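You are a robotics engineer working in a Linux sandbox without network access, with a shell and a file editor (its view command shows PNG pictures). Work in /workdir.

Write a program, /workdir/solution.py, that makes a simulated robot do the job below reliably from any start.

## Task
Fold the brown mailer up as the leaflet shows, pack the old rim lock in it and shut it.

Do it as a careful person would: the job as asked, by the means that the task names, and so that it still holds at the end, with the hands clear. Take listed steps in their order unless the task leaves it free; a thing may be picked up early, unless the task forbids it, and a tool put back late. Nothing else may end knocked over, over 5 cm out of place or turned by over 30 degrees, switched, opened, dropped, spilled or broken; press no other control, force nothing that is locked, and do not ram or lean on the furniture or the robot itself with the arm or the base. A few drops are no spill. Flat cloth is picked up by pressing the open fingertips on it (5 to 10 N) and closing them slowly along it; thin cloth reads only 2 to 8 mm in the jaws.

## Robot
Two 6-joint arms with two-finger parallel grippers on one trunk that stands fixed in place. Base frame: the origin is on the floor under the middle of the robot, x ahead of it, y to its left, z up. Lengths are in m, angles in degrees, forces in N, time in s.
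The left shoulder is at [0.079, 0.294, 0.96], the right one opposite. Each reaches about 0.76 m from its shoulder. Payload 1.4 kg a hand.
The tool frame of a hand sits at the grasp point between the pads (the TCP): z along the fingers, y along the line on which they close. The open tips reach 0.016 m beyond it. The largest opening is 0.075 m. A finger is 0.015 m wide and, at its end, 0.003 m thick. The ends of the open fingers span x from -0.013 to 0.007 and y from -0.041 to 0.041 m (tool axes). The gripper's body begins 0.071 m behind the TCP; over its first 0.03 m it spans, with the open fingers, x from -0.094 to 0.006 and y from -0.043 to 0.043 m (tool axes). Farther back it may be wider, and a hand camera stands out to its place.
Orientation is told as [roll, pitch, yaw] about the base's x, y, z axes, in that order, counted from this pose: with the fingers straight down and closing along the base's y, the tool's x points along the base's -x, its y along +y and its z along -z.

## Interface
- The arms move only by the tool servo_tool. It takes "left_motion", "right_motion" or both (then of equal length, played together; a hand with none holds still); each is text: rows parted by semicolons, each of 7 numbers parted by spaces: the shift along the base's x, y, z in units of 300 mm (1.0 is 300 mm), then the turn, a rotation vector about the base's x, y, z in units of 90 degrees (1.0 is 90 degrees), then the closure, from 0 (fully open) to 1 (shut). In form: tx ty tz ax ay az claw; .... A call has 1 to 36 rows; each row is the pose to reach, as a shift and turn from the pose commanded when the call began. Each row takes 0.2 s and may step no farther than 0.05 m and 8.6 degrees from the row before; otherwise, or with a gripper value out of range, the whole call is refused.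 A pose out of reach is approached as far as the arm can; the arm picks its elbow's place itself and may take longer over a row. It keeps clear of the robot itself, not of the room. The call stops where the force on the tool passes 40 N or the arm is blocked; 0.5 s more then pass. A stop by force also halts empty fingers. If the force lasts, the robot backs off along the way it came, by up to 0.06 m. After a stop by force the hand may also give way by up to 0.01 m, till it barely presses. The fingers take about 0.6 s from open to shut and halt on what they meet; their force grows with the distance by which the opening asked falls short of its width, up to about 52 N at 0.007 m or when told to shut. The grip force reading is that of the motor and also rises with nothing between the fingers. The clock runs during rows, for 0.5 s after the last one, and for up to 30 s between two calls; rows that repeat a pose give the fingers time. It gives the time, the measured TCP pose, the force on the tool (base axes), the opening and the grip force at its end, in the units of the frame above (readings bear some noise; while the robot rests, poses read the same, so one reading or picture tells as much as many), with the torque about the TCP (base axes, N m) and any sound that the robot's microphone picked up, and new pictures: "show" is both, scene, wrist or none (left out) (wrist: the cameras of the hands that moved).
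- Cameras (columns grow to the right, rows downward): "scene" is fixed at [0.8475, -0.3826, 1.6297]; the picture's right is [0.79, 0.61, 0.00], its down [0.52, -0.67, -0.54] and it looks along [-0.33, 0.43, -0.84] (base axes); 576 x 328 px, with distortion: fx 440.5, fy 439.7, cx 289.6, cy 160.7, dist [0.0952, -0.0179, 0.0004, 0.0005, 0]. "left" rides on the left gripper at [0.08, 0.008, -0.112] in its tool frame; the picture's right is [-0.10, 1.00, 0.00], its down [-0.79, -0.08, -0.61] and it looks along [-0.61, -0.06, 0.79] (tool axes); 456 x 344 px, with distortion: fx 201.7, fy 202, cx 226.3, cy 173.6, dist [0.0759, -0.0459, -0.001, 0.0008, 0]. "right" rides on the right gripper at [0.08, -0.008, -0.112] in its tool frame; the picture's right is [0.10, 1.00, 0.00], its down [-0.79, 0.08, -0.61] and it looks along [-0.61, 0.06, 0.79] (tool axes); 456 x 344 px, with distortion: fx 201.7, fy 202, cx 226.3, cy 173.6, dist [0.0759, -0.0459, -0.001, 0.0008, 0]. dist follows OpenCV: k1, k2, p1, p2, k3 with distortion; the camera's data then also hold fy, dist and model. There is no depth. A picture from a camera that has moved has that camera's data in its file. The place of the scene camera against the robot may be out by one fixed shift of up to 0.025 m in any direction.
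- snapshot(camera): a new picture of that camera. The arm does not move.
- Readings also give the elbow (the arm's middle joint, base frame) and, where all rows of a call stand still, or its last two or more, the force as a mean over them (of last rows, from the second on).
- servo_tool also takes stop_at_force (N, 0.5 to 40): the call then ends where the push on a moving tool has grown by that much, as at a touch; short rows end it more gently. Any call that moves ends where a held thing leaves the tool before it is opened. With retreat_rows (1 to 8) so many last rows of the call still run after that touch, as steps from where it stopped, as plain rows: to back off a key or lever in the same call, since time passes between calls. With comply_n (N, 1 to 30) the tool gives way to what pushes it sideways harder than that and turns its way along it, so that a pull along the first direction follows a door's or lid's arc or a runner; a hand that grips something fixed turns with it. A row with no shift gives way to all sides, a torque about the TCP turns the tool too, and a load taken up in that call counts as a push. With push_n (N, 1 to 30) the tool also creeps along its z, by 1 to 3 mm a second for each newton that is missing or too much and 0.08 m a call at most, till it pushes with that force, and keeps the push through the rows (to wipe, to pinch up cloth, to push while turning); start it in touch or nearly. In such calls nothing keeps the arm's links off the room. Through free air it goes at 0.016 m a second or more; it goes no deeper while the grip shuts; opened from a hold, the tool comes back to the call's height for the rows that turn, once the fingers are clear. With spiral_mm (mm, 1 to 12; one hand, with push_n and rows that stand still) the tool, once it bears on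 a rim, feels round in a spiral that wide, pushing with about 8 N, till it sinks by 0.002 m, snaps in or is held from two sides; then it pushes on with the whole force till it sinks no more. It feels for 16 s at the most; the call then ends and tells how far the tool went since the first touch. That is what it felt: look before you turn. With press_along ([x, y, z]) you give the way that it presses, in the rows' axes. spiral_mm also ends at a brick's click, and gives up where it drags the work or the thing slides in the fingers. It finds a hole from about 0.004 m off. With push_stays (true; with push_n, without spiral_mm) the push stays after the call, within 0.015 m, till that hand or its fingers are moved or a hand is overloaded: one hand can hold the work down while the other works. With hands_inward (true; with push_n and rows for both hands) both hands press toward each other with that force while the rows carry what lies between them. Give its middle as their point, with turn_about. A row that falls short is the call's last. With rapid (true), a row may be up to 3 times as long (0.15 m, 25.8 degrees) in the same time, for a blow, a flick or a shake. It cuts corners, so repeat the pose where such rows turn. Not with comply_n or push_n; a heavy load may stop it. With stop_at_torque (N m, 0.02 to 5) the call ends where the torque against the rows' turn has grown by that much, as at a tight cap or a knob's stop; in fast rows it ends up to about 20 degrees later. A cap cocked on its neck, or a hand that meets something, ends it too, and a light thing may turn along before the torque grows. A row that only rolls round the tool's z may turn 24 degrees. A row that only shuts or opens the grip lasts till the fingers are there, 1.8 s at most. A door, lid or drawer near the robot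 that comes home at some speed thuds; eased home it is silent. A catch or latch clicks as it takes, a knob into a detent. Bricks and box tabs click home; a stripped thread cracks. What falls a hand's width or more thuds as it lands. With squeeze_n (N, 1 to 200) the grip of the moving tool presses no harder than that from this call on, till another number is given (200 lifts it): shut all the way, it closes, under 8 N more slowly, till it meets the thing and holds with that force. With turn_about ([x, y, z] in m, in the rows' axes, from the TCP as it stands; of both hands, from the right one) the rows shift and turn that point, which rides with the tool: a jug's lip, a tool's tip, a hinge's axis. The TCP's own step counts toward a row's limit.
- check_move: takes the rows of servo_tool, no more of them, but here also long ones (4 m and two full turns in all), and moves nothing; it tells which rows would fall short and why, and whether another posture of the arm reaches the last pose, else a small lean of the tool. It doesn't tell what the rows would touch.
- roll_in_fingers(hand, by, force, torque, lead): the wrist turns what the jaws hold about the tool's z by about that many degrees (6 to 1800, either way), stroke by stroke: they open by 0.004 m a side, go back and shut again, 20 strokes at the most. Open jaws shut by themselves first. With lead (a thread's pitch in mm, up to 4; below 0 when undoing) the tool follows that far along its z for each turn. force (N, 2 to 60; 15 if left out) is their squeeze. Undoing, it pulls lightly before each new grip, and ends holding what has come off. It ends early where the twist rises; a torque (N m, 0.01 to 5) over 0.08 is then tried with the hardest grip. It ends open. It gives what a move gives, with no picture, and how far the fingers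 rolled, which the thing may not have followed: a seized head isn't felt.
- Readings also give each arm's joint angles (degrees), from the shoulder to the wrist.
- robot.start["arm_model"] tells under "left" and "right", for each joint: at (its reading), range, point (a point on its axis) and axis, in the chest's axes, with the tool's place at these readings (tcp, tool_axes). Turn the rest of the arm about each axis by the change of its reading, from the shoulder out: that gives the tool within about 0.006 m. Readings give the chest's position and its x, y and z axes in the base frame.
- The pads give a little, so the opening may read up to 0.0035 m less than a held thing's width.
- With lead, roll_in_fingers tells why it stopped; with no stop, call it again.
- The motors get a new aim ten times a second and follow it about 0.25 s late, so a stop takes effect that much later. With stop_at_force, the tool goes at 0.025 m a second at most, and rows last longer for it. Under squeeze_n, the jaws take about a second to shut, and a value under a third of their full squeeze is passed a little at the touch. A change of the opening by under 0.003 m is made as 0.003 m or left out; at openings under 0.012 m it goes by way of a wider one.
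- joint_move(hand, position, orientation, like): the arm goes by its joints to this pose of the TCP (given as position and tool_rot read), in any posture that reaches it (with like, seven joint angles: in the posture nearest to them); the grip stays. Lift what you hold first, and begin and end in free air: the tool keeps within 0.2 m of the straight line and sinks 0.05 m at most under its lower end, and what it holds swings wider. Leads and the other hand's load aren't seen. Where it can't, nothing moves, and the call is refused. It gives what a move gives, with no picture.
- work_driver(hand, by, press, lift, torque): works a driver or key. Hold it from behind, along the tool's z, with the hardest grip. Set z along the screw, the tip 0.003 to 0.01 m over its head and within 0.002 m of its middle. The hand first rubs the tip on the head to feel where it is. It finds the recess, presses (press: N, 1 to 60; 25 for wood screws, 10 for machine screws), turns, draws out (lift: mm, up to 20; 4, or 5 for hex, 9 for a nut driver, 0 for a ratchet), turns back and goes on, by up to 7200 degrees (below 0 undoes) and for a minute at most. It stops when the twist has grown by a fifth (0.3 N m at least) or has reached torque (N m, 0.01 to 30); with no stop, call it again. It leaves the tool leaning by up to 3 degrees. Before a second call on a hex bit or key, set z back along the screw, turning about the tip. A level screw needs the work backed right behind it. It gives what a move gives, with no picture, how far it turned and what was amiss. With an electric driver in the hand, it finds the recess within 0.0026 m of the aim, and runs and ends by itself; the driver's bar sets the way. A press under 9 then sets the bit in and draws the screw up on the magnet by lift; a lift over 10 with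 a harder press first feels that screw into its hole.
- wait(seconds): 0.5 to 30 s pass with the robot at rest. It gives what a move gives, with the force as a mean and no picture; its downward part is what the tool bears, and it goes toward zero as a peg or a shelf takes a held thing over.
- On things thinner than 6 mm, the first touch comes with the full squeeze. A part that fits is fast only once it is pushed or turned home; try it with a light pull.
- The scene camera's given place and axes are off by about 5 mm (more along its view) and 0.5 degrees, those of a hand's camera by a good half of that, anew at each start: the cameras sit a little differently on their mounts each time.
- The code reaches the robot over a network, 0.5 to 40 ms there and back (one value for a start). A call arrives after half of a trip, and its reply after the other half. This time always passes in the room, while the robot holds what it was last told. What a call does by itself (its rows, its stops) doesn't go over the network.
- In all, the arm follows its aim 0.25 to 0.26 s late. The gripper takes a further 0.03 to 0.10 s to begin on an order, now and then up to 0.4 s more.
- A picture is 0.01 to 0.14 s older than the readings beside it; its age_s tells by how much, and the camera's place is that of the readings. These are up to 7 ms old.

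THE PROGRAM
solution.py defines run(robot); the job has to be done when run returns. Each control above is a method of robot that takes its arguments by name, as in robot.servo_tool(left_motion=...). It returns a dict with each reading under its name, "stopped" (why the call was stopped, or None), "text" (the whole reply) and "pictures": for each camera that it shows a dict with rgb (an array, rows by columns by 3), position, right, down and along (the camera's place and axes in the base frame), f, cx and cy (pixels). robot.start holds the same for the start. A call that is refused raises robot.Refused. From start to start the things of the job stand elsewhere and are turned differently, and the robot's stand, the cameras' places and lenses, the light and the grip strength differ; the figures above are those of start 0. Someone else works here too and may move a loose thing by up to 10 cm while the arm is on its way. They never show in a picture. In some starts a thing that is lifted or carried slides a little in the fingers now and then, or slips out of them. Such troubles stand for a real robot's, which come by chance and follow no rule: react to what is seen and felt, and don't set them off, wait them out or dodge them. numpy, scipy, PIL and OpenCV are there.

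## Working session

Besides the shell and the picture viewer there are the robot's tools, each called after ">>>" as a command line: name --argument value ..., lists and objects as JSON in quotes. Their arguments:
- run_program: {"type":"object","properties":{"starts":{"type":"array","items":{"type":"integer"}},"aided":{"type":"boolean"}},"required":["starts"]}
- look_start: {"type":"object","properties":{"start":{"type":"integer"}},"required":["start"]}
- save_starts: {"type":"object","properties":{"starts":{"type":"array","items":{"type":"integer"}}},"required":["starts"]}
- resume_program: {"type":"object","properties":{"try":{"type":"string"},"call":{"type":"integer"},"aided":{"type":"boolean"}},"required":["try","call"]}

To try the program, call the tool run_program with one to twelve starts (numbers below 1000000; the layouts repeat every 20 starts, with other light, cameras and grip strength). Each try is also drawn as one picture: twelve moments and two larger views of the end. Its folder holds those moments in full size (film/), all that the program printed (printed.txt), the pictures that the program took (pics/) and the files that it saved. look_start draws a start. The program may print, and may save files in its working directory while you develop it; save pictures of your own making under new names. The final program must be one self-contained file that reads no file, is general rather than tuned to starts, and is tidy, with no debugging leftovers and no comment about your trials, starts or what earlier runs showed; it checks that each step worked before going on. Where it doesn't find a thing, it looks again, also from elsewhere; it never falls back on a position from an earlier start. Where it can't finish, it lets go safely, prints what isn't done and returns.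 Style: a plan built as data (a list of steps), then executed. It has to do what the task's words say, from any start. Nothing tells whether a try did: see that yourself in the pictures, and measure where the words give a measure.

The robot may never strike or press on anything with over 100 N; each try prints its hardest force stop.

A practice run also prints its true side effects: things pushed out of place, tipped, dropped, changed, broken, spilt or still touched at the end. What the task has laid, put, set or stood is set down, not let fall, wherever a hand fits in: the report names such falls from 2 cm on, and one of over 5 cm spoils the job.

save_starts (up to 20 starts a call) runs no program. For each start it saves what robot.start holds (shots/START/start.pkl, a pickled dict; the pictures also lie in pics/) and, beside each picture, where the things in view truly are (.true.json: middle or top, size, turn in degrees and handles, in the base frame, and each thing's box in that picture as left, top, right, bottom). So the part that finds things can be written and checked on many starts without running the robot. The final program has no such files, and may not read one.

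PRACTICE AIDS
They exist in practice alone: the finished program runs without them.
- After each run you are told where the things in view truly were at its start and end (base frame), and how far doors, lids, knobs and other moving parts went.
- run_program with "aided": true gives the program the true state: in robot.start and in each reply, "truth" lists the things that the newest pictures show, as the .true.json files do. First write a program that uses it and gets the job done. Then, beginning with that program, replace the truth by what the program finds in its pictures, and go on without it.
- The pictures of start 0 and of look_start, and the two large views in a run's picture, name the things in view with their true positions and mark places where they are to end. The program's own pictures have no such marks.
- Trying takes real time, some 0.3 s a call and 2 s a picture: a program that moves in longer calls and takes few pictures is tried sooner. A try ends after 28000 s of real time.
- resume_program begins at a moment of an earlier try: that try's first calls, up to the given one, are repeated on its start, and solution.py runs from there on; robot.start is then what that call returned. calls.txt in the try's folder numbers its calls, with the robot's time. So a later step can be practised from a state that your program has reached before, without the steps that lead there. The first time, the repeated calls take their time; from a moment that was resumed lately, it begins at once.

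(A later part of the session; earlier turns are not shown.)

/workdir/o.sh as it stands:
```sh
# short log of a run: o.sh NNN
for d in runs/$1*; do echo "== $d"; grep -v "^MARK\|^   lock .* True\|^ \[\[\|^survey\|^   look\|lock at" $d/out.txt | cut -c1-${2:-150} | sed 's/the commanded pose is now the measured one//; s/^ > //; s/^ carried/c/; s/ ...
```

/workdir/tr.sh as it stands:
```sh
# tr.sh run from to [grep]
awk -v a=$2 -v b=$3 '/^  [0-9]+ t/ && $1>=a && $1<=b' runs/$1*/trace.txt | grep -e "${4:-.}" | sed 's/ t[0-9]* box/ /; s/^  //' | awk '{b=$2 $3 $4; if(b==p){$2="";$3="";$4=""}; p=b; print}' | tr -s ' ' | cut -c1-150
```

>>> run_program --starts '[220,221,227,228,230,231,233,237]' --aided true

```text
start 220: the program ran to its end; ended at 1286 s after 768 calls; force stops 0; side effects: none; picture: runs/102_start220/film.png
truly, at the start (base frame, m): brown mailer middle [0.443, 0.029, 0.741], turned -53.0 degrees; old rim lock middle [0.684, -0.074, 0.75], turned -79.0 degrees; brown mailer inside top [0.447, 0.031, 0.743], turned -53.0 degrees; brown mailer left front ear middle [0.322, 0.07, 0.741], turned to -0.0 degrees (shut 90.0, open 0.0); brown mailer left inner wall middle [0.344, 0.162, 0.741], turned to 0.0 degrees (shut 90.0, open 0.0); brown mailer left wall top middle [0.36, 0.14, 0.741], turned to -0.0 degrees (shut 90.0, open 0.0); brown mailer left outer wall middle [0.376, 0.119, 0.741], turned to -0.0 degrees (shut 90.0, open 0.0); brown mailer right front ear middle [0.449, -0.1, 0.741], turned to -0.0 degrees (shut 90.0, open 0.0); brown mailer left back ear middle [0.438, 0.157, 0.741], turned to 0.0 degrees (shut 90.0, open 0.0); brown mailer front wall middle [0.385, -0.015, 0.741], turned to 0.0 degrees (shut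 90.0, open 0.0); brown mailer right outer wall middle [0.511, -0.062, 0.741], turned to -0.0 degrees (shut 90.0, open 0.0); brown mailer back wall middle [0.502, 0.073, 0.741], turned to -0.0 degrees (shut 90.0, open 0.0); brown mailer right wall top middle [0.527, -0.083, 0.741], turned to 0.0 degrees (shut 90.0, open 0.0); brown mailer right inner wall middle [0.543, -0.105, 0.741], turned to 0.0 degrees (shut 90.0, open 0.0); brown mailer left lid wing middle [0.504, 0.192, 0.741], turned to 0.0 degrees (shut 90.0, open 0.0); brown mailer lid middle [0.56, 0.116, 0.741], turned to -0.0 degrees (shut 90.0, open 0.0)
truly, at the end (base frame, m): brown mailer inside top [0.338, 0.121, 0.743], turned -27.0 degrees; brown mailer left wall top middle [0.261, 0.156, 0.789], turned to 92.9 degrees (shut 90.0, open 0.0); brown mailer lid middle [0.337, 0.118, 0.787], turned to 91.5 degrees (shut 90.0, open 0.0); brown mailer back wall middle [0.359, 0.161, 0.766], turned to 91.3 degrees (shut 90.0, open 0.0); brown mailer left lid wing middle [0.27, 0.151, 0.77], turned to 98.3 degrees (shut 90.0, open 0.0); brown mailer left inner wall middle [0.264, 0.154, 0.766], turned to 86.3 degrees (shut 90.0, open 0.0); brown mailer left outer wall middle [0.258, 0.157, 0.766], turned to 89.4 degrees (shut 90.0, open 0.0); brown mailer right wall top middle [0.413, 0.079, 0.79], turned to 87.9 degrees (shut 90.0, open 0.0); brown mailer front wall middle [0.314, 0.073, 0.765], turned to 89.2 degrees (shut 90.0, open 0.0); brown mailer right inner wall middle [0.409, 0.081, 0.766], turned to 91.3 degrees (shut 90.0, open 0.0); brown mailer right outer wall middle [0.416, 0.077, 0.766], turned to 89.4 degrees (shut 90.0, open 0.0)
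truly, parts that move: brown mailer left front ear turns from 90 (shut) to 0 (open) degrees: -0 at the start, -0.1 to 156.7 on the way, 89.4 at the end; brown mailer left inner wall turns from 90 (shut) to 0 (open) degrees: 0 at the start, 0 to 111 on the way, 86.3 at the end; brown mailer left wall top turns from 90 (shut) to 0 (open) degrees: -0 at the start, -0 to 98.3 on the way, 92.9 at the end; brown mailer left outer wall turns from 90 (shut) to 0 (open) degrees: -0 at the start, -1.1 to 90 on the way, 89.4 at the end; brown mailer right front ear turns from 90 (shut) to 0 (open) degrees: -0 at the start, -0.1 to 154.8 on the way, 89.4 at the end; brown mailer left back ear turns from 90 (shut) to 0 (open) degrees: 0 at the start, -77.8 to 170.5 on the way, 89.4 at the end; brown mailer front wall turns from 90 (shut) to 0 (open) degrees: 0 at the start, 0 to 130.7 on the way, 89.2 at the end; brown mailer right outer wall turns from 90 (shut) to 0 (open) degrees: -0 at the start, -0 to 90.5 on the way, 89.4 at the end

start 221: the program ran to its end; ended at 1137 s after 683 calls; force stops 0; side effects: none; picture: runs/102_start221/film.png
truly, at the start (base frame, m): brown mailer middle [0.336, 0.317, 0.741], turned -9.0 degrees; old rim lock middle [0.599, 0.351, 0.75], turned -3.0 degrees; brown mailer inside top [0.336, 0.321, 0.743], turned -9.0 degrees; brown mailer left outer wall middle [0.225, 0.334, 0.741], turned to -0.0 degrees (shut 90.0, open 0.0); brown mailer left wall top middle [0.198, 0.338, 0.741], turned to -0.0 degrees (shut 90.0, open 0.0); brown mailer left back ear middle [0.242, 0.405, 0.741], turned to 0.0 degrees (shut 90.0, open 0.0); brown mailer left inner wall middle [0.171, 0.342, 0.741], turned to 0.0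 degrees (shut 90.0, open 0.0); brown mailer left front ear middle [0.22, 0.262, 0.741], turned to -0.0 degrees (shut 90.0, open 0.0); brown mailer back wall middle [0.347, 0.39, 0.741], turned to -0.0 degrees (shut 90.0, open 0.0); brown mailer left lid wing middle [0.265, 0.476, 0.741], turned to 0.0 degrees (shut 90.0, open 0.0); brown mailer front wall middle [0.325, 0.245, 0.741], turned to 0.0 degrees (shut 90.0, open 0.0); brown mailer lid middle [0.358, 0.461, 0.741], turned to -0.0 degrees (shut 90.0, open 0.0); brown mailer right back ear middle [0.451, 0.373, 0.741], turned to 0.0 degrees (shut 90.0, open 0.0); brown mailer right outer wall middle [0.447, 0.301, 0.741], turned to -0.0 degrees (shut 90.0, open 0.0); brown mailer tuck flap middle [0.368, 0.529, 0.741], turned to -0.0 degrees (shut 90.0, open 0.0); brown mailer right front ear middle [0.43, 0.23, 0.741], turned to -0.0 degrees (shut 90.0, open 0.0)
truly, at the end (base frame, m): brown mailer inside top [0.324, 0.307, 0.743], turned 167.0 degrees; brown mailer right wall top middle [0.242, 0.33, 0.789], turned to 93.0 degrees (shut 90.0, open 0.0); brown mailer lid middle [0.325, 0.311, 0.787], turned to 91.5 degrees (shut 90.0, open 0.0); brown mailer right inner wall middle [0.245, 0.329, 0.766], turned to 86.2 degrees (shut 90.0, open 0.0); brown mailer right outer wall middle [0.238, 0.331, 0.766], turned to 89.4 degrees (shut 90.0, open 0.0); brown mailer front wall middle [0.336, 0.36, 0.765], turned to 89.2 degrees (shut 90.0, open 0.0); brown mailer tuck flap middle [0.335, 0.357, 0.764], turned to 87.9 degrees (shut 90.0, open 0.0); brown mailer left wall top middle [0.408, 0.292, 0.789], turned to 94.1 degrees (shut 90.0, open 0.0); brown mailer back wall middle [0.314, 0.263, 0.766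], turned to 91.3 degrees (shut 90.0, open 0.0); brown mailer left inner wall middle [0.404, 0.293, 0.766], turned to 85.0 degrees (shut 90.0, open 0.0); brown mailer left outer wall middle [0.411, 0.292, 0.766], turned to 89.4 degrees (shut 90.0, open 0.0); mailer leaflet middle [0.368, 0.658, 0.873], turned -4.0 degrees
truly, parts that move: brown mailer left outer wall turns from 90 (shut) to 0 (open) degrees: -0 at the start, -4.8 to 90.2 on the way, 89.4 at the end; brown mailer left wall top turns from 90 (shut) to 0 (open) degrees: -0 at the start, -1.1 to 98.4 on the way, 94.1 at the end; brown mailer left back ear turns from 90 (shut) to 0 (open) degrees: 0 at the start, -78.9 to 152.2 on the way, 89.4 at the end; brown mailer left inner wall turns from 90 (shut) to 0 (open) degrees: 0 at the start, -1.1 to 111.6 on the way, 85 at the end; brown mailer left front ear turns from 90 (shut) to 0 (open) degrees: -0 at the start, -0 to 156.5 on the way, 89.4 at the end; brown mailer back wall turns from 90 (shut) to 0 (open) degrees: -0 at the start, -0 to 161 on the way, 91.3 at the end; brown mailer left lid wing turns from 90 (shut) to 0 (open) degrees: 0 at the start, 0 to 150.6 on the way, 88.6 at the end; brown mailer front wall turns from 90 (shut) to 0 (open) degrees: 0 at the start, 0 to 108.9 on the way, 89.2 at the end
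fold the left back ear in: the card did not give way

start 227: the program ran to its end; ended at 1236 s after 719 calls; force stops 0; side effects: none; picture: runs/102_start227/film.png
truly, at the start (base frame, m): brown mailer middle [0.365, 0.064, 0.741], turned -69.0 degrees; old rim lock middle [0.539, -0.122, 0.75], turned -48.0 degrees; brown mailer inside top [0.369, 0.066, 0.743], turned -69.0 degrees; brown mailer left outer wall middle [0.324, 0.169, 0.741], turned to -0.0 degrees (shut 90.0, open 0.0); brown mailer left front ear middle [0.259, 0.137, 0.741], turned to -0.0 degrees (shut 90.0, open 0.0); brown mailer left wall top middle [0.314, 0.194, 0.741], turned to -0.0 degrees (shut 90.0, open 0.0); brown mailer left inner wall middle [0.305, 0.219, 0.741], turned to 0.0 degrees (shut 90.0, open 0.0); brown mailer front wall middle [0.297, 0.038, 0.741], turned to 0.0 degrees (shut 90.0, open 0.0); brown mailer left back ear middle [0.394, 0.189, 0.741], turned to 0.0 degrees (shut 90.0, open 0.0); brown mailer back wall middle [0.434, 0.091, 0.741], turned to -0.0 degrees (shut 90.0, open 0.0); brown mailer left lid wing middle [0.467, 0.205, 0.741], turned to 0.0 degrees (shut 90.0, open 0.0); brown mailer right front ear middle [0.336, -0.061, 0.741], turned to -0.0 degrees (shut 90.0, open 0.0); brown mailer lid middle [0.501, 0.117, 0.741], turned to -0.0 degrees (shut 90.0, open 0.0); brown mailer right outer wall middle [0.406, -0.041, 0.741], turned to -0.0 degrees (shut 90.0, open 0.0); brown mailer right back ear middle [0.471, -0.009, 0.741], turned to 0.0 degrees (shut 90.0, open 0.0); brown mailer right wall top middle [0.416, -0.066, 0.741], turned to 0.0 degrees (shut 90.0, open 0.0)
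truly, at the end (base frame, m): brown mailer middle [0.327, 0.073, 0.741], turned 65.0 degrees; brown mailer inside top [0.323, 0.075, 0.743], turned 65.0 degrees; brown mailer right wall top middle [0.363, 0.15, 0.789], turned to 94.0 degrees (shut 90.0, open 0.0); brown mailer right lid wing middle [0.36, 0.143, 0.77], turned to 89.0 degrees (shut 90.0, open 0.0); brown mailer right outer wall middle [0.365, 0.153, 0.766], turned to 89.4 degrees (shut 90.0, open 0.0); brown mailer right inner wall middle [0.362, 0.147, 0.766], turned to 85.1 degrees (shut 90.0, open 0.0); brown mailer lid middle [0.326, 0.073, 0.787], turned to 91.4 degrees (shut 90.0, open 0.0); brown mailer back wall middle [0.283, 0.094, 0.766], turned to 91.4 degrees (shut 90.0, open 0.0); brown mailer left wall top middle [0.29, -0.004, 0.789], turned to 94.0 degrees (shut 90.0, open 0.0); brown mailer tuck flap middle [0.369, 0.053, 0.764], turned to 88.1 degrees (shut 90.0, open 0.0); brown mailer front wall middle [0.372, 0.052, 0.765], turned to 89.1 degrees (shut 90.0, open 0.0); brown mailer left outer wall middle [0.289, -0.007, 0.766], turned to 89.4 degrees (shut 90.0, open 0.0); brown mailer left lid wing middle [0.294, 0.004, 0.77], turned to 92.1 degrees (shut 90.0, open 0.0); brown mailer left inner wall middle [0.292, 0.0, 0.766], turned to 85.1 degrees (shut 90.0, open 0.0); mailer leaflet middle [0.474, 0.394, 0.873], turned -31.0 degrees
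truly, parts that move: brown mailer left outer wall turns from 90 (shut) to 0 (open) degrees: -0 at the start, -0.1 to 90 on the way, 89.4 at the end; brown mailer left front ear turns from 90 (shut) to 0 (open) degrees: -0 at the start, -0 to 156.1 on the way, 89.4 at the end; brown mailer left wall top turns from 90 (shut) to 0 (open) degrees: -0 at the start, -1.1 to 98.4 on the way, 94 at the end; brown mailer left inner wall turns from 90 (shut) to 0 (open) degrees: 0 at the start, -1.1 to 110.9 on the way, 85.1 at the end; brown mailer front wall turns from 90 (shut) to 0 (open) degrees: 0 at the start, 0 to 119.6 on the way, 89.1 at the end; brown mailer left back ear turns from 90 (shut) to 0 (open) degrees: 0 at the start, -74.8 to 158.9 on the way, 89.4 at the end; brown mailer back wall turns from 90 (shut) to 0 (open) degrees: -0 at the start, -0 to 159.5 on the way, 91.4 at the end; brown mailer left lid wing turns from 90 (shut) to 0 (open) degrees: 0 at the start, -0.3 to 155.9 on the way, 92.1 at the end

start 228: the program ran to its end; ended at 1164 s after 700 calls; force stops 0; side effects: none; picture: runs/102_start228/film.png
truly, at the start (base frame, m): brown mailer middle [0.247, 0.28, 0.741], turned -25.0 degrees; old rim lock middle [0.545, 0.376, 0.75], turned -109.0 degrees; brown mailer inside top [0.248, 0.284, 0.743], turned -25.0 degrees; brown mailer back wall middle [0.278, 0.347, 0.741], turned to -0.0 degrees (shut 90.0, open 0.0); brown mailer lid middle [0.309, 0.412, 0.741], turned to -0.0 degrees (shut 90.0, open 0.0); brown mailer right front ear middle [0.312, 0.17, 0.741], turned to -0.0 degrees (shut 90.0, open 0.0); brown mailer left back ear middle [0.182, 0.391, 0.741], turned to 0.0 degrees (shut 90.0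, open 0.0); brown mailer right back ear middle [0.373, 0.3, 0.741], turned to 0.0 degrees (shut 90.0, open 0.0); brown mailer left lid wing middle [0.224, 0.453, 0.741], turned to 0.0 degrees (shut 90.0, open 0.0); brown mailer right lid wing middle [0.394, 0.373, 0.741], turned to 0.0 degrees (shut 90.0, open 0.0); brown mailer left outer wall middle [0.145, 0.328, 0.741], turned to -0.0 degrees (shut 90.0, open 0.0); brown mailer tuck flap middle [0.338, 0.473, 0.741], turned to -0.0 degrees (shut 90.0, open 0.0); brown mailer right outer wall middle [0.349, 0.232, 0.741], turned to -0.0 degrees (shut 90.0, open 0.0); brown mailer front wall middle [0.216, 0.214, 0.741], turned to 0.0 degrees (shut 90.0, open 0.0); brown mailer left wall top middle [0.12, 0.34, 0.741], turned to -0.0 degrees (shut 90.0, open 0.0); brown mailer right wall top middle [0.373, 0.221, 0.741], turned to 0.0 degrees (shut 90.0, open 0.0)
truly, at the end (base frame, m): brown mailer middle [0.348, 0.308, 0.741], turned 170.0 degrees; brown mailer inside top [0.347, 0.304, 0.743], turned 170.0 degrees; brown mailer right wall top middle [0.264, 0.323, 0.789], turned to 92.1 degrees (shut 90.0, open 0.0); brown mailer lid middle [0.348, 0.307, 0.787], turned to 91.5 degrees (shut 90.0, open 0.0); brown mailer right lid wing middle [0.272, 0.321, 0.77], turned to 88.6 degrees (shut 90.0, open 0.0); brown mailer right inner wall middle [0.268, 0.322, 0.766], turned to 87.1 degrees (shut 90.0, open 0.0); brown mailer right outer wall middle [0.261, 0.324, 0.766], turned to 89.4 degrees (shut 90.0, open 0.0); brown mailer front wall middle [0.357, 0.357, 0.765], turned to 89.3 degrees (shut 90.0, open 0.0); brown mailer tuck flap middle [0.356, 0.354, 0.764], turned to 87.9 degrees (shut 90.0, open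 0.0); brown mailer back wall middle [0.339, 0.26, 0.766], turned to 91.3 degrees (shut 90.0, open 0.0); brown mailer left wall top middle [0.432, 0.293, 0.789], turned to 91.9 degrees (shut 90.0, open 0.0); brown mailer left inner wall middle [0.428, 0.293, 0.766], turned to 87.2 degrees (shut 90.0, open 0.0); brown mailer left outer wall middle [0.435, 0.292, 0.766], turned to 89.4 degrees (shut 90.0, open 0.0); mailer leaflet middle [0.389, 0.668, 0.873], turned -18.0 degrees
truly, parts that move: brown mailer back wall turns from 90 (shut) to 0 (open) degrees: -0 at the start, -0 to 160.7 on the way, 91.3 at the end; brown mailer lid turns from 90 (shut) to 0 (open) degrees: -0 at the start, -41.3 to 91.5 on the way, 91.5 at the end; brown mailer right front ear turns from 90 (shut) to 0 (open) degrees: -0 at the start, -0 to 156.4 on the way, 89.4 at the end; brown mailer left back ear turns from 90 (shut) to 0 (open) degrees: 0 at the start, -78.9 to 150.7 on the way, 89.4 at the end; brown mailer right back ear turns from 90 (shut) to 0 (open) degrees: 0 at the start, -78.9 to 150.7 on the way, 89.4 at the end; brown mailer left lid wing turns from 90 (shut) to 0 (open) degrees: 0 at the start, -1.5 to 146.9 on the way, 88.6 at the end; brown mailer right lid wing turns from 90 (shut) to 0 (open) degrees: 0 at the start, -0.1 to 150.4 on the way, 88.6 at the end; brown mailer left outer wall turns from 90 (shut) to 0 (open) degrees: -0 at the start, -0 to 90 on the way, 89.4 at the end

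start 230: the program ran to its end; ended at 1223 s after 691 calls; force stops 0; side effects: none; picture: runs/102_start230/film.png
truly, at the start (base frame, m): brown mailer middle [0.361, 0.056, 0.741], turned -31.0 degrees; old rim lock middle [0.535, -0.128, 0.75], turned 63.0 degrees; brown mailer inside top [0.363, 0.059, 0.743], turned -31.0 degrees; brown mailer left back ear middle [0.307, 0.172, 0.741], turned to 0.0 degrees (shut 90.0, open 0.0); brown mailer left lid wing middle [0.355, 0.23, 0.741], turned to 0.0 degrees (shut 90.0, open 0.0); brown mailer back wall middle [0.399, 0.119, 0.741], turned to -0.0 degrees (shut 90.0, open 0.0); brown mailer lid middle [0.436, 0.181, 0.741], turned to -0.0 degrees (shut 90.0, open 0.0); brown mailer left outer wall middle [0.265, 0.113, 0.741], turned to -0.0 degrees (shut 90.0, open 0.0); brown mailer left wall top middle [0.241, 0.127, 0.741], turned to -0.0 degrees (shut 90.0, open 0.0); brown mailer tuck flap middle [0.471, 0.239, 0.741], turned to -0.0 degrees (shut 90.0, open 0.0); brown mailer left inner wall middle [0.218, 0.141, 0.741], turned to 0.0 degrees (shut 90.0, open 0.0); brown mailer right lid wing middle [0.517, 0.134, 0.741], turned to 0.0 degrees (shut 90.0, open 0.0); brown mailer right back ear middle [0.489, 0.064, 0.741], turned to 0.0 degrees (shut 90.0, open 0.0); brown mailer left front ear middle [0.233, 0.048, 0.741], turned to -0.0 degrees (shut 90.0, open 0.0); mailer leaflet middle [0.513, 0.375, 0.873], turned -41.0 degrees; brown mailer front wall middle [0.324, -0.007, 0.741], turned to 0.0 degrees (shut 90.0, open 0.0)
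truly, at the end (base frame, m): brown mailer inside top [0.361, -0.04, 0.743], turned -68.0 degrees; brown mailer left wall top middle [0.326, 0.038, 0.789], turned to 89.6 degrees (shut 90.0, open 0.0); brown mailer lid middle [0.358, -0.041, 0.787], turned to 91.4 degrees (shut 90.0, open 0.0); brown mailer back wall middle [0.403, -0.023, 0.766], turned to 91.4 degrees (shut 90.0, open 0.0); brown mailer left inner wall middle [0.327, 0.035, 0.766], turned to 89.6 degrees (shut 90.0, open 0.0); brown mailer left outer wall middle [0.324, 0.041, 0.766], turned to 89.4 degrees (shut 90.0, open 0.0); brown mailer right wall top middle [0.389, -0.12, 0.789], turned to 94.0 degrees (shut 90.0, open 0.0); brown mailer front wall middle [0.311, -0.06, 0.765], turned to 89.1 degrees (shut 90.0, open 0.0); brown mailer right lid wing middle [0.386, -0.113, 0.77], turned to 88.6 degrees (shut 90.0, open 0.0); brown mailer right inner wall middle [0.387, -0.117, 0.766], turned to 85.1 degrees (shut 90.0, open 0.0); brown mailer right outer wall middle [0.39, -0.123, 0.766], turned to 89.4 degrees (shut 90.0, open 0.0); mailer leaflet middle [0.513, 0.375, 0.873], turned -41.0 degrees
truly, parts that move: brown mailer left back ear turns from 90 (shut) to 0 (open) degrees: 0 at the start, -76 to 161 on the way, 89.4 at the end; brown mailer left lid wing turns from 90 (shut) to 0 (open) degrees: 0 at the start, -0.1 to 158.4 on the way, 93.5 at the end; brown mailer back wall turns from 90 (shut) to 0 (open) degrees: -0 at the start, -0 to 159.9 on the way, 91.4 at the end; brown mailer lid turns from 90 (shut) to 0 (open) degrees: -0 at the start, -40.6 to 91.4 on the way, 91.4 at the end; brown mailer left outer wall turns from 90 (shut) to 0 (open) degrees: -0 at the start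, -0.1 to 90 on the way, 89.4 at the end; brown mailer left wall top turns from 90 (shut) to 0 (open) degrees: -0 at the start, -1.4 to 98.1 on the way, 89.6 at the end; brown mailer tuck flap turns from 90 (shut) to 0 (open) degrees: -0 at the start, -0 to 116.4 on the way, 88.1 at the end; brown mailer left inner wall turns from 90 (shut) to 0 (open) degrees: 0 at the start, -1.5 to 110.6 on the way, 89.6 at the end

start 231: the program ran to its end; ended at 1182 s after 724 calls; force stops 0; side effects: none; picture: runs/102_start231/film.png
truly, at the start (base frame, m): brown mailer middle [0.407, 0.002, 0.741], turned -49.0 degrees; old rim lock middle [0.64, -0.132, 0.75], turned 96.0 degrees; brown mailer inside top [0.41, 0.005, 0.743], turned -49.0 degrees; brown mailer front wall middle [0.353, -0.046, 0.741], turned to 0.0 degrees (shut 90.0, open 0.0); brown mailer left inner wall middle [0.298, 0.127, 0.741], turned to 0.0 degrees (shut 90.0, open 0.0); brown mailer left wall top middle [0.315, 0.107, 0.741], turned to -0.0 degrees (shut 90.0, open 0.0); brown mailer left front ear middle [0.283, 0.034, 0.741], turned to -0.0 degrees (shut 90.0, open 0.0); brown mailer left outer wall middle [0.333, 0.087, 0.741], turned to -0.0 degrees (shut 90.0, open 0.0); brown mailer right front ear middle [0.423, -0.125, 0.741], turned to -0.0 degrees (shut 90.0, open 0.0); brown mailer left back ear middle [0.392, 0.129, 0.741], turned to 0.0 degrees (shut 90.0, open 0.0); brown mailer right outer wall middle [0.482, -0.082, 0.741], turned to -0.0 degrees (shut 90.0, open 0.0); brown mailer right wall top middle [0.5, -0.103, 0.741], turned to 0.0 degrees (shut 90.0, open 0.0); brown mailer right inner wall middle [0.517, -0.123, 0.741], turned to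 0.0 degrees (shut 90.0, open 0.0); brown mailer left lid wing middle [0.455, 0.169, 0.741], turned to 0.0 degrees (shut 90.0, open 0.0); brown mailer back wall middle [0.463, 0.051, 0.741], turned to -0.0 degrees (shut 90.0, open 0.0); brown mailer right back ear middle [0.532, -0.03, 0.741], turned to 0.0 degrees (shut 90.0, open 0.0)
truly, at the end (base frame, m): brown mailer inside top [0.338, 0.16, 0.743], turned -115.0 degrees; brown mailer right wall top middle [0.298, 0.085, 0.79], turned to 85.6 degrees (shut 90.0, open 0.0); brown mailer lid middle [0.335, 0.161, 0.787], turned to 91.4 degrees (shut 90.0, open 0.0); brown mailer front wall middle [0.289, 0.183, 0.765], turned to 89.1 degrees (shut 90.0, open 0.0); brown mailer tuck flap middle [0.292, 0.182, 0.764], turned to 88.1 degrees (shut 90.0, open 0.0); brown mailer right lid wing middle [0.302, 0.092, 0.77], turned to 88.6 degrees (shut 90.0, open 0.0); brown mailer right inner wall middle [0.3, 0.088, 0.767], turned to 93.5 degrees (shut 90.0, open 0.0); brown mailer right outer wall middle [0.296, 0.082, 0.766], turned to 89.4 degrees (shut 90.0, open 0.0); brown mailer left wall top middle [0.371, 0.239, 0.789], turned to 92.5 degrees (shut 90.0, open 0.0); brown mailer back wall middle [0.379, 0.141, 0.766], turned to 91.4 degrees (shut 90.0, open 0.0); brown mailer left inner wall middle [0.37, 0.235, 0.766], turned to 86.6 degrees (shut 90.0, open 0.0); brown mailer left outer wall middle [0.373, 0.242, 0.766], turned to 89.4 degrees (shut 90.0, open 0.0)
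truly, parts that move: brown mailer front wall turns from 90 (shut) to 0 (open) degrees: 0 at the start, 0 to 108.5 on the way, 89.1 at the end; brown mailer left inner wall turns from 90 (shut) to 0 (open) degrees: 0 at the start, 0 to 112 on the way, 86.6 at the end; brown mailer left wall top turns from 90 (shut) to 0 (open) degrees: -0 at the start, -0 to 98.2 on the way, 92.5 at the end; brown mailer left front ear turns from 90 (shut) to 0 (open) degrees: -0 at the start, -0 to 155.2 on the way, 89.4 at the end; brown mailer left outer wall turns from 90 (shut) to 0 (open) degrees: -0 at the start, -0 to 90.3 on the way, 89.4 at the end; brown mailer right front ear turns from 90 (shut) to 0 (open) degrees: -0 at the start, -0 to 160.5 on the way, 89.4 at the end; brown mailer left back ear turns from 90 (shut) to 0 (open) degrees: 0 at the start, -77.3 to 149.4 on the way, 89.4 at the end; brown mailer right outer wall turns from 90 (shut) to 0 (open) degrees: -0 at the start, -3.2 to 90.5 on the way, 89.4 at the end

start 233: the program ran to its end; ended at 1242 s after 695 calls; force stops 0; side effects: none; picture: runs/102_start233/film.png
truly, at the start (base frame, m): brown mailer middle [0.495, 0.178, 0.741], turned -104.0 degrees; old rim lock middle [0.537, -0.188, 0.75], turned -57.0 degrees; brown mailer inside top [0.499, 0.177, 0.743], turned -104.0 degrees; brown mailer front wall middle [0.424, 0.196, 0.741], turned to 0.0 degrees (shut 90.0, open 0.0); brown mailer left front ear middle [0.451, 0.298, 0.741], turned to -0.0 degrees (shut 90.0, open 0.0); brown mailer right front ear middle [0.4, 0.093, 0.741], turned to -0.0 degrees (shut 90.0, open 0.0); brown mailer left outer wall middle [0.522, 0.287, 0.741], turned to -0.0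 degrees (shut 90.0, open 0.0); brown mailer left wall top middle [0.529, 0.314, 0.741], turned to -0.0 degrees (shut 90.0, open 0.0); brown mailer left inner wall middle [0.535, 0.34, 0.741], turned to 0.0 degrees (shut 90.0, open 0.0); brown mailer right outer wall middle [0.468, 0.069, 0.741], turned to -0.0 degrees (shut 90.0, open 0.0); brown mailer right wall top middle [0.461, 0.042, 0.741], turned to 0.0 degrees (shut 90.0, open 0.0); brown mailer back wall middle [0.567, 0.16, 0.741], turned to -0.0 degrees (shut 90.0, open 0.0); brown mailer left back ear middle [0.591, 0.264, 0.741], turned to 0.0 degrees (shut 90.0, open 0.0); brown mailer right inner wall middle [0.455, 0.017, 0.741], turned to 0.0 degrees (shut 90.0, open 0.0); brown mailer right back ear middle [0.54, 0.058, 0.741], turned to 0.0 degrees (shut 90.0, open 0.0); brown mailer lid middle [0.636, 0.143, 0.741], turned to -0.0 degrees (shut 90.0, open 0.0)
truly, at the end (base frame, m): brown mailer middle [0.443, 0.158, 0.741], turned 57.0 degrees; brown mailer inside top [0.439, 0.161, 0.743], turned 57.0 degrees; brown mailer right wall top middle [0.489, 0.23, 0.789], turned to 92.9 degrees (shut 90.0, open 0.0); brown mailer right lid wing middle [0.484, 0.224, 0.77], turned to 88.6 degrees (shut 90.0, open 0.0); brown mailer lid middle [0.442, 0.159, 0.787], turned to 91.4 degrees (shut 90.0, open 0.0); brown mailer right inner wall middle [0.487, 0.227, 0.766], turned to 86.2 degrees (shut 90.0, open 0.0); brown mailer right outer wall middle [0.491, 0.233, 0.766], turned to 89.4 degrees (shut 90.0, open 0.0); brown mailer back wall middle [0.401, 0.185, 0.766], turned to 91.5 degrees (shut 90.0, open 0.0); brown mailer left wall top middle [0.396, 0.087, 0.789], turned to 91.3 degrees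 (shut 90.0, open 0.0); brown mailer tuck flap middle [0.482, 0.133, 0.764], turned to 88.1 degrees (shut 90.0, open 0.0); brown mailer front wall middle [0.484, 0.131, 0.765], turned to 89.1 degrees (shut 90.0, open 0.0); brown mailer left outer wall middle [0.394, 0.084, 0.766], turned to 89.4 degrees (shut 90.0, open 0.0); brown mailer left inner wall middle [0.398, 0.09, 0.766], turned to 87.9 degrees (shut 90.0, open 0.0); mailer leaflet middle [0.826, 0.284, 0.873], turned -75.0 degrees
truly, parts that move: brown mailer front wall turns from 90 (shut) to 0 (open) degrees: 0 at the start, 0 to 109.5 on the way, 89.1 at the end; brown mailer left front ear turns from 90 (shut) to 0 (open) degrees: -0 at the start, -0 to 155.3 on the way, 89.4 at the end; brown mailer right front ear turns from 90 (shut) to 0 (open) degrees: -0 at the start, -0 to 155.4 on the way, 89.4 at the end; brown mailer left outer wall turns from 90 (shut) to 0 (open) degrees: -0 at the start, -0 to 90.2 on the way, 89.4 at the end; brown mailer left wall top turns from 90 (shut) to 0 (open) degrees: -0 at the start, -0 to 98.3 on the way, 91.3 at the end; brown mailer left inner wall turns from 90 (shut) to 0 (open) degrees: 0 at the start, 0 to 111.7 on the way, 87.9 at the end; brown mailer right outer wall turns from 90 (shut) to 0 (open) degrees: -0 at the start, -0 to 90.5 on the way, 89.4 at the end; brown mailer right wall top turns from 90 (shut) to 0 (open) degrees: 0 at the start, 0 to 96.8 on the way, 92.9 at the end

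start 237: the program ran to its end; ended at 1400 s after 794 calls; force stops 1, the hardest at 40 N; side effects: none; picture: runs/102_start237/film.png
truly, at the start (base frame, m): brown mailer middle [0.337, 0.133, 0.741], turned -30.0 degrees; old rim lock middle [0.524, 0.013, 0.75], turned -128.0 degrees; brown mailer inside top [0.339, 0.137, 0.743], turned -30.0 degrees; brown mailer left back ear middle [0.28, 0.248, 0.741], turned to 0.0 degrees (shut 90.0, open 0.0); brown mailer left lid wing middle [0.327, 0.307, 0.741], turned to 0.0 degrees (shut 90.0, open 0.0); brown mailer left outer wall middle [0.239, 0.189, 0.741], turned to -0.0 degrees (shut 90.0, open 0.0); brown mailer left wall top middle [0.215, 0.202, 0.741], turned to -0.0 degrees (shut 90.0, open 0.0); brown mailer back wall middle [0.373, 0.197, 0.741], turned to -0.0 degrees (shut 90.0, open 0.0); brown mailer left inner wall middle [0.192, 0.215, 0.741], turned to 0.0 degrees (shut 90.0, open 0.0); brown mailer front wall middle [0.301, 0.07, 0.741], turned to 0.0 degrees (shut 90.0, open 0.0); brown mailer lid middle [0.409, 0.26, 0.741], turned to -0.0 degrees (shut 90.0, open 0.0); brown mailer right front ear middle [0.394, 0.018, 0.741], turned to -0.0 degrees (shut 90.0, open 0.0); brown mailer left front ear middle [0.209, 0.123, 0.741], turned to -0.0 degrees (shut 90.0, open 0.0); brown mailer tuck flap middle [0.442, 0.319, 0.741], turned to -0.0 degrees (shut 90.0, open 0.0); brown mailer right outer wall middle [0.435, 0.078, 0.741], turned to -0.0 degrees (shut 90.0, open 0.0); brown mailer right lid wing middle [0.491, 0.214, 0.741], turned to 0.0 degrees (shut 90.0, open 0.0)
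truly, at the end (base frame, m): brown mailer middle [0.421, 0.155, 0.741], turned 56.0 degrees; brown mailer inside top [0.417, 0.157, 0.743], turned 56.0 degrees; brown mailer right wall top middle [0.468, 0.226, 0.789], turned to 94.0 degrees (shut 90.0, open 0.0); brown mailer right lid wing middle [0.463, 0.219, 0.77], turned to 88.6 degrees (shut 90.0, open 0.0); brown mailer right outer wall middle [0.47, 0.228, 0.766], turned to 89.4 degrees (shut 90.0, open 0.0); brown mailer right inner wall middle [0.466, 0.222, 0.766], turned to 85.2 degrees (shut 90.0, open 0.0); brown mailer lid middle [0.42, 0.155, 0.787], turned to 91.5 degrees (shut 90.0, open 0.0); brown mailer back wall middle [0.38, 0.182, 0.766], turned to 91.3 degrees (shut 90.0, open 0.0); brown mailer tuck flap middle [0.46, 0.129, 0.764], turned to 87.9 degrees (shut 90.0, open 0.0); brown mailer front wall middle [0.462, 0.127, 0.765], turned to 89.2 degrees (shut 90.0, open 0.0); brown mailer left wall top middle [0.374, 0.084, 0.789], turned to 93.0 degrees (shut 90.0, open 0.0); brown mailer left lid wing middle [0.378, 0.09, 0.77], turned to 88.7 degrees (shut 90.0, open 0.0); brown mailer left inner wall middle [0.376, 0.087, 0.766], turned to 86.1 degrees (shut 90.0, open 0.0); brown mailer left outer wall middle [0.372, 0.081, 0.766], turned to 89.4 degrees (shut 90.0, open 0.0); mailer leaflet middle [0.679, 0.428, 0.873], turned -50.0 degrees
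truly, parts that move: brown mailer left back ear turns from 90 (shut) to 0 (open) degrees: 0 at the start, -78.9 to 150.6 on the way, 89.4 at the end; brown mailer left lid wing turns from 90 (shut) to 0 (open) degrees: 0 at the start, -1.5 to 150.3 on the way, 88.7 at the end; brown mailer left outer wall turns from 90 (shut) to 0 (open) degrees: -0 at the start, -0 to 90.1 on the way, 89.4 at the end; brown mailer left wall top turns from 90 (shut) to 0 (open) degrees: -0 at the start, -0.1 to 95.7 on the way, 93 at the end; brown mailer back wall turns from 90 (shut) to 0 (open) degrees: -0 at the start, -0 to 161.1 on the way, 91.3 at the end; brown mailer left inner wall turns from 90 (shut) to 0 (open) degrees: 0 at the start, 0 to 111.9 on the way, 86.1 at the end; brown mailer front wall turns from 90 (shut) to 0 (open) degrees: 0 at the start, 0 to 113.8 on the way, 89.2 at the end; brown mailer lid turns from 90 (shut) to 0 (open) degrees: -0 at the start, -36.3 to 91.5 on the way, 91.5 at the end
raise the back wall: stopped in row 4 (right hand): the force on the tool passed its limit at 40 N (the readings are from after the stop); the commanded pose is now the measured one
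```

```bash
cd /workdir && bash o.sh 102 90 | sed 's/ miss([^)]*)//g; s/c \(left\|right\)[^;]*to/c/g'
```

```text
== runs/102_start220
c(431 -14 -34); c(426 -25 -22); crease: right m23 22/3; front wall: right m21 22/3; front wall: right m19 23/3; back wall: left m25 18/0; c(449 33 -83); right front ear: right m25 0/9; left back ear: left m25 3/4; right back ear: right m25 3/0; c(449 27 -99); left front ear: left m25 1/4; left wall: left m21 0/13; 445 click; right wall: right m10 4/1; 479 click; c(331 174 -116); bring the lock within reach: right m25 29/None; bring the lock within reach: right m25 27/None; pack the lock: left m11 9/8; seat (-5 1 12)179; left wing: left m21 5/4; seat (-4 -2 12)-180; right wing: right m15 5/3; c(342 126 -27); tuck flap: left m24 1/0; seat (-4 -2 12)179; shut the lid: left m23 0/None; press the lid home: left m25 8/None; END t1286 real2444 [] lw98; 
== runs/102_start221
c(334 215 -9); crease: right m25 0/3; front wall: right m25 2/3; back wall: left m11 6/40; c(385 242 -87); left back ear: left m25 3/5; TROUBLE 221 the card did not give way; right back ear: right m25 3/18; left back ear: left m20 5/5; left front ear: left m21 7/5; right front ear: right m22 7/18; right wall: right m15 3/10; 392 click; c(443 248 -80); left wall: left m14 3/8; 449 click; c(328 246 85); pack the lock: left m25 4/4; seat (7 1 12)-2; left wing: right m15 0/8; seat (7 -3 12)-2; right wing: left m11 4/7; c(327 299 174); tuck flap: left m25 4/0; seat (7 -3 12)-3; shut the lid: left m25 4/None; press the lid home: left m25 24/None; END t1137 real2178 [] ; 
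== runs/102_start227
c(314 2 -53); c(312 -68 -37); crease: right m20 3/3; front wall: right m19 3/3; back wall: left m24 12/26; c(405 -74 -89); left back ear: left m25 3/4; right back ear: right m21 5/0; c(374 -50 -119); left front ear: left m25 0/12; c(370 -74 -73); right front ear: right m25 0/9; right wall: right m23 1/10; 428 click; c(415 -23 -117); left wall: left m14 5/5; 483 click; c(302 105 -117); pack the lock: right m25 5/4; seat (-3 1 12)179; left wing: left m25 3/4; seat (-2 -1 12)179; c(322 76 -295); right wing: left m25 0/0; tuck flap: right m25 1/0; seat (-3 1 12)179; shut the lid: right m25 1/None; press the lid home: left m25 0/None; END t1236 real2332 [] ; 
== runs/102_start228
c(258 280 -25); c(307 231 -26); crease: right m25 5/3; front wall: right m25 2/3; c(348 225 -8); back wall: left m11 6/38; c(399 258 -81); right front ear: right m24 0/0; right back ear: right m23 3/0; left back ear: left m20 5/8; c(420 253 -79); left front ear: left m25 7/8; right wall: right m21 2/10; 415 click; left wall: left m21 4/8; 454 click; c(378 273 56); pack the lock: left m25 0/0; seat (-4 4 12)179; left wing: right m24 3/6; seat (-5 2 12)179; c(380 298 221); right wing: right m25 0/9; c(350 299 173); tuck flap: left m24 4/0; seat (-5 2 12)-179; shut the lid: left m25 4/None; press the lid home: left m25 0/None; END t1164 real2332 [] ; 
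== runs/102_start230
c(311 -58 -31); c(315 -81 -28); crease: right m13 3/3; front wall: right m12 3/3; back wall: left m20 6/26; c(314 19 124); left front ear: right m25 3/4; left back ear: right m21 2/4; c(312 -5 47); right back ear: left m25 0/0; right front ear: left m25 3/0; c(422 -18 -102); left wall: left m15 3/13; 402 click; c(381 -72 -86); right wall: right m15 1/10; 457 click; c(337 -17 -117); pack the lock: right m25 1/0; seat (-5 1 12)178; left wing: left m25 3/3; seat (-5 -2 12)179; c(354 -42 -69); right wing: right m25 3/1; tuck flap: left m19 1/0; seat (-4 -1 12)179; shut the lid: left m19 3/None; press the lid home: left m25 8/None; END t1223 real2315 [] ; 
== runs/102_start231
c(382 -77 -34); crease: right m8 2/3; front wall: right m13 33/3; c(362 27 -55); back wall: left m21 19/25; right front ear: right m25 1/0; right back ear: right m25 3/0; right back ear: right m23 5/0; c(452 36 -89); left back ear: left m25 3/4; left front ear: left m9 6/12; right wall: right m25 0/10; 420 click; left wall: left m25 1/13; 455 click; bring the lock within reach: right m13 38/None; bring the lock within reach: right m25 44/None; c(343 166 -117); pack the lock: right m25 9/9; seat (-12 1 12)178; left wing: left m25 3/4; seat (-10 -1 12)179; right wing: right m16 2/0; tuck flap: right m15 7/0; seat (-10 -2 12)179; shut the lid: right m20 7/None; press the lid home: left m25 1/None; END t1182 real2232 [] ; 
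== runs/102_start233
c(469 177 -89); c(484 168 -73); c(436 183 -61); c(391 190 -61); crease: right m12 36/21; front wall: right m12 36/3; c(473 145 25); back wall: left m25 14/36; left back ear: right m17 3/0; left front ear: right m17 7/9; c(424 195 -80); right front ear: right m25 1/0; right back ear: right m23 3/0; left wall: left m25 1/13; 434 click; right wall: right m13 0/10; 469 click; pack the lock: right m25 9/8; seat (-11 0 12)179; right wing: right m25 3/1; seat (-11 -1 12)179; c(434 159 55); left wing: right m25 0/6; tuck flap: right m25 3/0; seat (-11 -1 12)179; shut the lid: right m25 3/None; press the lid home: left m25 0/None; END t1242 real2414 [] ; 
== runs/102_start237
c(314 132 -15); c(309 138 -34); c(313 142 -13); c(306 94 3); c(301 103 -21); c(305 97 -10); crease: right m15 23/3; front wall: right m11 33/3; back wall: left m20 0/8; 279 stopped in row 4 (right hand): the force on the tool passed its limit at 40 N (the; TROUBLE 279 stopped in row 4 (right hand): the force on the tool passed its limit at 40 N ; back wall: left m19 6/8; c(396 236 -86); right back ear: right m25 3/0; left back ear: left m25 5/5; right front ear: right m21 7/0; left front ear: left m11 7/5; left wall: left m19 1/13; 528 click; c(401 236 -83); right wall: right m13 0/10; 582 click; pack the lock: right m25 9/8; seat (-1 1 12)-1; right wing: right m21 3/1; seat (-1 2 12)-1; c(413 158 54); left wing: right m25 0/6; tuck flap: right m25 3/0; seat (-3 2 12)-1; shut the lid: right m25 3/None; press the lid home: left m25 0/None; END t1400 real2641 [] ; 
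```

```bash
cd /workdir && bash tr.sh 102_start237 262 284 | cut -c1-140; echo; bash tr.sh 102_start221 208 222 | cut -c1-140; echo; bash tr.sh 098_start206 241 255 | cut -c1-140
```

```text
262 (302 110 -14) |r(-40 -54 33) e(2 -3 -6) w0 fr=83
263 |r(-40 -43 32) e(2 -5 -5) w0 |l(25 16 3) e(-3 2 0) w0 fr=103
264 |r(-41 -41 34) e(1 -3 -3) w0 fr=107
265 |r(-43 -37 37) e(-1 1 0) w0 fr=112
266 |r(-43 -36 38) e(-2 3 1) w0
267 (302 110 -15) |r(-40 -104 68) e(0 -3 -2) w0 |l(25 17 3) e(-4 2 0) w0 fr=64
268 |r(-32 -86 285) e(1 0 1) w75
269 |l(27 16 5) e(1 -1 2) w0
270 (302 111 -15) |l(27 13 93) e(-1 -1 0) w0 tilt=9
271 |l(-49 112 153) e(-1 -1 0) w75
275 |r(27 -18 92) e(-1 -1 -1) w0
279 (299 111 -12) |r(30 -19 21) e(-1 -1 6) w0 fr=54 tilt=1
282 |l(-41 116 154) e(0 0 1) w75 |r(31 -19 21) e(1 0 0) w0
283 |l(-42 116 154) e(-1 0 0) w75
284 |l(-42 116 154) e(-1 0 0) w75

208 (374 243 -85) |l(-88 39 23) e(-9 11 7) w0 
209 |l(-88 39 23) e(-9 11 7) w0
210 (377 236 -87) |l(-91 42 24) e(-14 16 8) w0 |r(26 -51 12) e(5 -7 -3) w2 lbe=5 lw=3
211 |l(-91 41 23) e(-14 15 7) w0
212 |l(-91 42 23) e(-14 16 7) w0
213 |l(-91 42 23) e(-14 16 7) w0
214 |l(-91 42 23) e(-14 16 7) w0
215 (380 229 -90) |l(-95 44 23) e(-19 17 7) w0 |r(27 -51 11) e(10 -5 -4) w2 ba=129 lo=-3
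216 |l(-94 44 23) e(-19 17 7) w0
217 |l(-94 44 23) e(-18 17 7) w0
218 |l(-94 44 23) e(-18 17 7) w0
219 |l(-94 44 23) e(-18 17 7) w0
220 (380 228 -90) |l(-94 44 23) e(-18 17 7) w0 
221 (376 234 -86) |l(-157 116 74) e(0 0 -2) w0 |r(27 -51 11) e(8 -8 -4) w2 ba=95 lt=1 tilt=0
222 |l(-158 116 74) e(-1 0 0) w0 |r(25 -51 13) e(-1 0 2) w2

241 (427 31 -95) |l(-83 44 27) e(-2 15 11) w0 
242 |l(-83 44 27) e(-2 15 11) w0
243 (428 29 -96) |l(-82 45 27) e(-11 16 11) w0 |r(32 -50 12) e(7 -5 -3) w2 
244 |l(-81 45 26) e(-10 16 10) w0 lw=-3
245 |l(-81 45 26) e(-10 16 10) w0
246 (428 28 -96) |l(-82 45 26) e(-10 16 10) w0 
247 |l(-82 45 26) e(-9 16 10) w0
248 (430 21 -98) |l(-83 49 27) e(-13 18 11) w0 |r(30 -51 11) e(11 -5 -4) w2 ba=119 li=-28
249 (429 21 -98) |l(-83 50 27) e(-12 18 11) w0 
250 (429 20 -98) |l(-83 51 27) e(-11 18 11) w0 
251 |l(-83 51 27) e(-11 18 11) w0
252 (429 19 -98) |l(-82 50 27) e(-10 18 11) w0 
253 |l(-82 50 27) e(-9 18 11) w0
254 (426 24 -97) |l(-158 115 73) e(-1 -2 -3) w0 |r(32 -49 11) e(11 -6 -4) w2 lbe=-2 lw=3
255 |l(-159 115 76) e(-1 0 2) w0
```

```bash
cd /workdir && bash tr.sh 102_start221 190 208 | cut -c1-140; echo; bash tr.sh 098_start206 222 240 | cut -c1-140; echo; grep -h "left back ear: left.* 3/" runs/098_*/out.txt runs/102_*/out.txt | wc -l;  grep -n "279\|27[5-8]" runs/102_start237/trace.txt | cut -c1-220 | head
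```

```text
193 (383 243 -87) |l(-101 105 15) e(0 -1 -1) w0 
194 (380 245 -85) |l(-113 53 14) e(-1 -1 -2) w0 |r(28 -51 12) e(-1 -2 -3) w2 ba=106 lbe=10
195 (379 245 -84) |l(-113 50 18) e(-7 11 2) w0 |r(26 -51 12) e(-1 -3 -3) w2 fr=93 ba=109 tilt=2
196 (377 246 -84) |l(-111 49 17) e(-6 8 1) w0 ba=112 lo=-3
197 |l(-110 47 17) e(-6 7 1) w0
198 |l(-110 47 17) e(-6 6 1) w0
199 (376 246 -84) |l(-110 47 17) e(-5 5 1) w0 
200 |l(-97 41 20) e(-4 11 4) w0 |r(28 -51 12) e(-2 -5 -3) w2 ba=128 lo=-5 lt=4
201 |l(-92 39 23) e(0 9 7) w0 lbe=8
202 |l(-93 39 22) e(0 8 6) w0 li=-24
203 |l(-93 39 22) e(0 8 6) w0
204 |l(-93 39 22) e(0 8 6) w0
205 (374 243 -85) |l(-88 40 23) e(-9 11 7) w0 |r(28 -50 12) e(1 -8 -3) w2 ba=131 li=-27
206 |l(-88 39 23) e(-9 11 7) w0
207 |l(-88 39 23) e(-9 11 7) w0
208 |l(-88 39 23) e(-9 11 7) w0

222 (437 32 -96) |l(-144 110 78) e(0 -1 2) w0 
226 |l(-93 107 16) e(2 -2 0) w0
227 (435 33 -95) |l(-111 53 15) e(0 -2 -1) w0 |r(31 -51 12) e(3 1 -3) w2 ba=105 lbe=10
228 (433 34 -94) |l(-108 50 20) e(-4 10 4) w0 |r(31 -50 11) e(3 0 -4) w2 fr=93 ba=109 tilt=2
229 |l(-108 48 19) e(-4 8 3) w0 ba=111
230 (432 34 -94) |l(-108 48 19) e(-3 7 3) w0 
231 |l(-108 47 18) e(-4 6 2) w0 lo=-2
232 (431 34 -94) |l(-108 47 18) e(-3 5 2) w0 
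233 (430 33 -94) |l(-99 46 23) e(-6 15 7) w0 |r(31 -50 12) e(4 -3 -3) w2 ba=114 lt=2
234 (429 33 -94) |l(-99 46 23) e(-5 14 7) w0 
235 |l(-98 44 22) e(-4 12 6) w0 ba=116 li=-26
236 |l(-98 45 22) e(-4 12 6) w0
237 |l(-98 44 22) e(-4 12 6) w0
238 (428 31 -95) |l(-82 44 28) e(-2 15 12) w0 |r(31 -50 12) e(5 -5 -3) w2 ba=121 li=-31 lbe=6 tilt=0
239 (427 31 -95) |l(-82 45 27) e(-2 15 11) w0 
240 |l(-82 44 27) e(-2 15 11) w0

0
90:  119 t279 box(313 149 -12) |l(-2 161 93) e(-2 0 0) w0 
108:  141 t309 box(302 107 -3) |r(-56 -87 277) e(0 -1 0) w75 
130:  170 t376 box(306 95 -21) |r(-26 -81 277) e(0 -1 0) w75 
222:  275 t555 box(302 111 -15) |r(27 -18 92) e(-1 -1 -1) w0 
223:   look 278 err(-1 1 0) cov1.00 
224:  279 t560 box(299 111 -12) |r(30 -19 21) e(-1 -1 6) w0 fr=54 tilt=1
225:    279 stopped in row 4 (right hand): the force on the tool passed its limit at 40 N (the reading
226:TROUBLE 279 stopped in row 4 (right hand): the force on the tool passed its limit at 40 N (the readings are from after the stop); the commanded pose is now the measured one
466:  546 t1032 box(376 234 -82) |r(177 -70 279) e(0 0 -1) w75 
588:  682 t1254 box(415 156 55) |l(-15 43 276) e(-1 1 -4) w75 
```

```bash
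cd /workdir && grep -h TROUBLE runs/09[0-9]_*/out.txt runs/08[0-9]_*/out.txt runs/102*/out.txt | sed 's/TROUBLE [0-9]* //' | cut -c1-50 | sort | uniq -c | sort -rn; grep -l "has moved" runs/*/out.txt; python -m pyflakes --version; awk 'length>128' src/{core,rig,card,eye,plan,moves,job}.py | wc -l; awk 'length>120' src/{core,rig,card,eye,plan,moves,job}.py | wc -l
```

```text
     24 no place to work within reach
     21 the fingers missed the card
     11 the lock may be in the way
     10 the card did not give way
     10 stopped in row 1 (right hand): the arm was blocked
      8 a pose was out of reach
      4 stopped in row 7 (left hand): the force on the too
      3 the mailer has moved
      3 stopped in row 16 (right hand): the arm was blocke
      2 the side wall is not between the fingers
      2 the lock has moved
      2 stopped in row 5 (left hand): the force on the too
      2 stopped in row 2 (right hand): the force on the to
      1 the mailer is not where it was
      1 the lock is not in sight
      1 the lid did not follow
      1 the fingers missed the lock
      1 stopped in row 6 (left hand): the force on the too
      1 stopped in row 5 (left hand): the arm was blocked 
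      1 stopped in row 4 (right hand): the force on the to
      1 stopped in row 3 (left hand): the arm was blocked;
      1 stopped in row 3 (left hand): the arm was blocked 
      1 stopped in row 17 (right hand): the arm was blocke
      1 stopped in row 16 (left hand): the force on the to
      1 stopped in row 1 (left hand): the force on the too
runs/063_start3/out.txt
runs/067_start0/out.txt
runs/074_start0/out.txt
runs/080_start21/out.txt
runs/080_start32/out.txt
runs/085_start24/out.txt
runs/097_start114/out.txt
7
51
python3.13: No module named pyflakes
```

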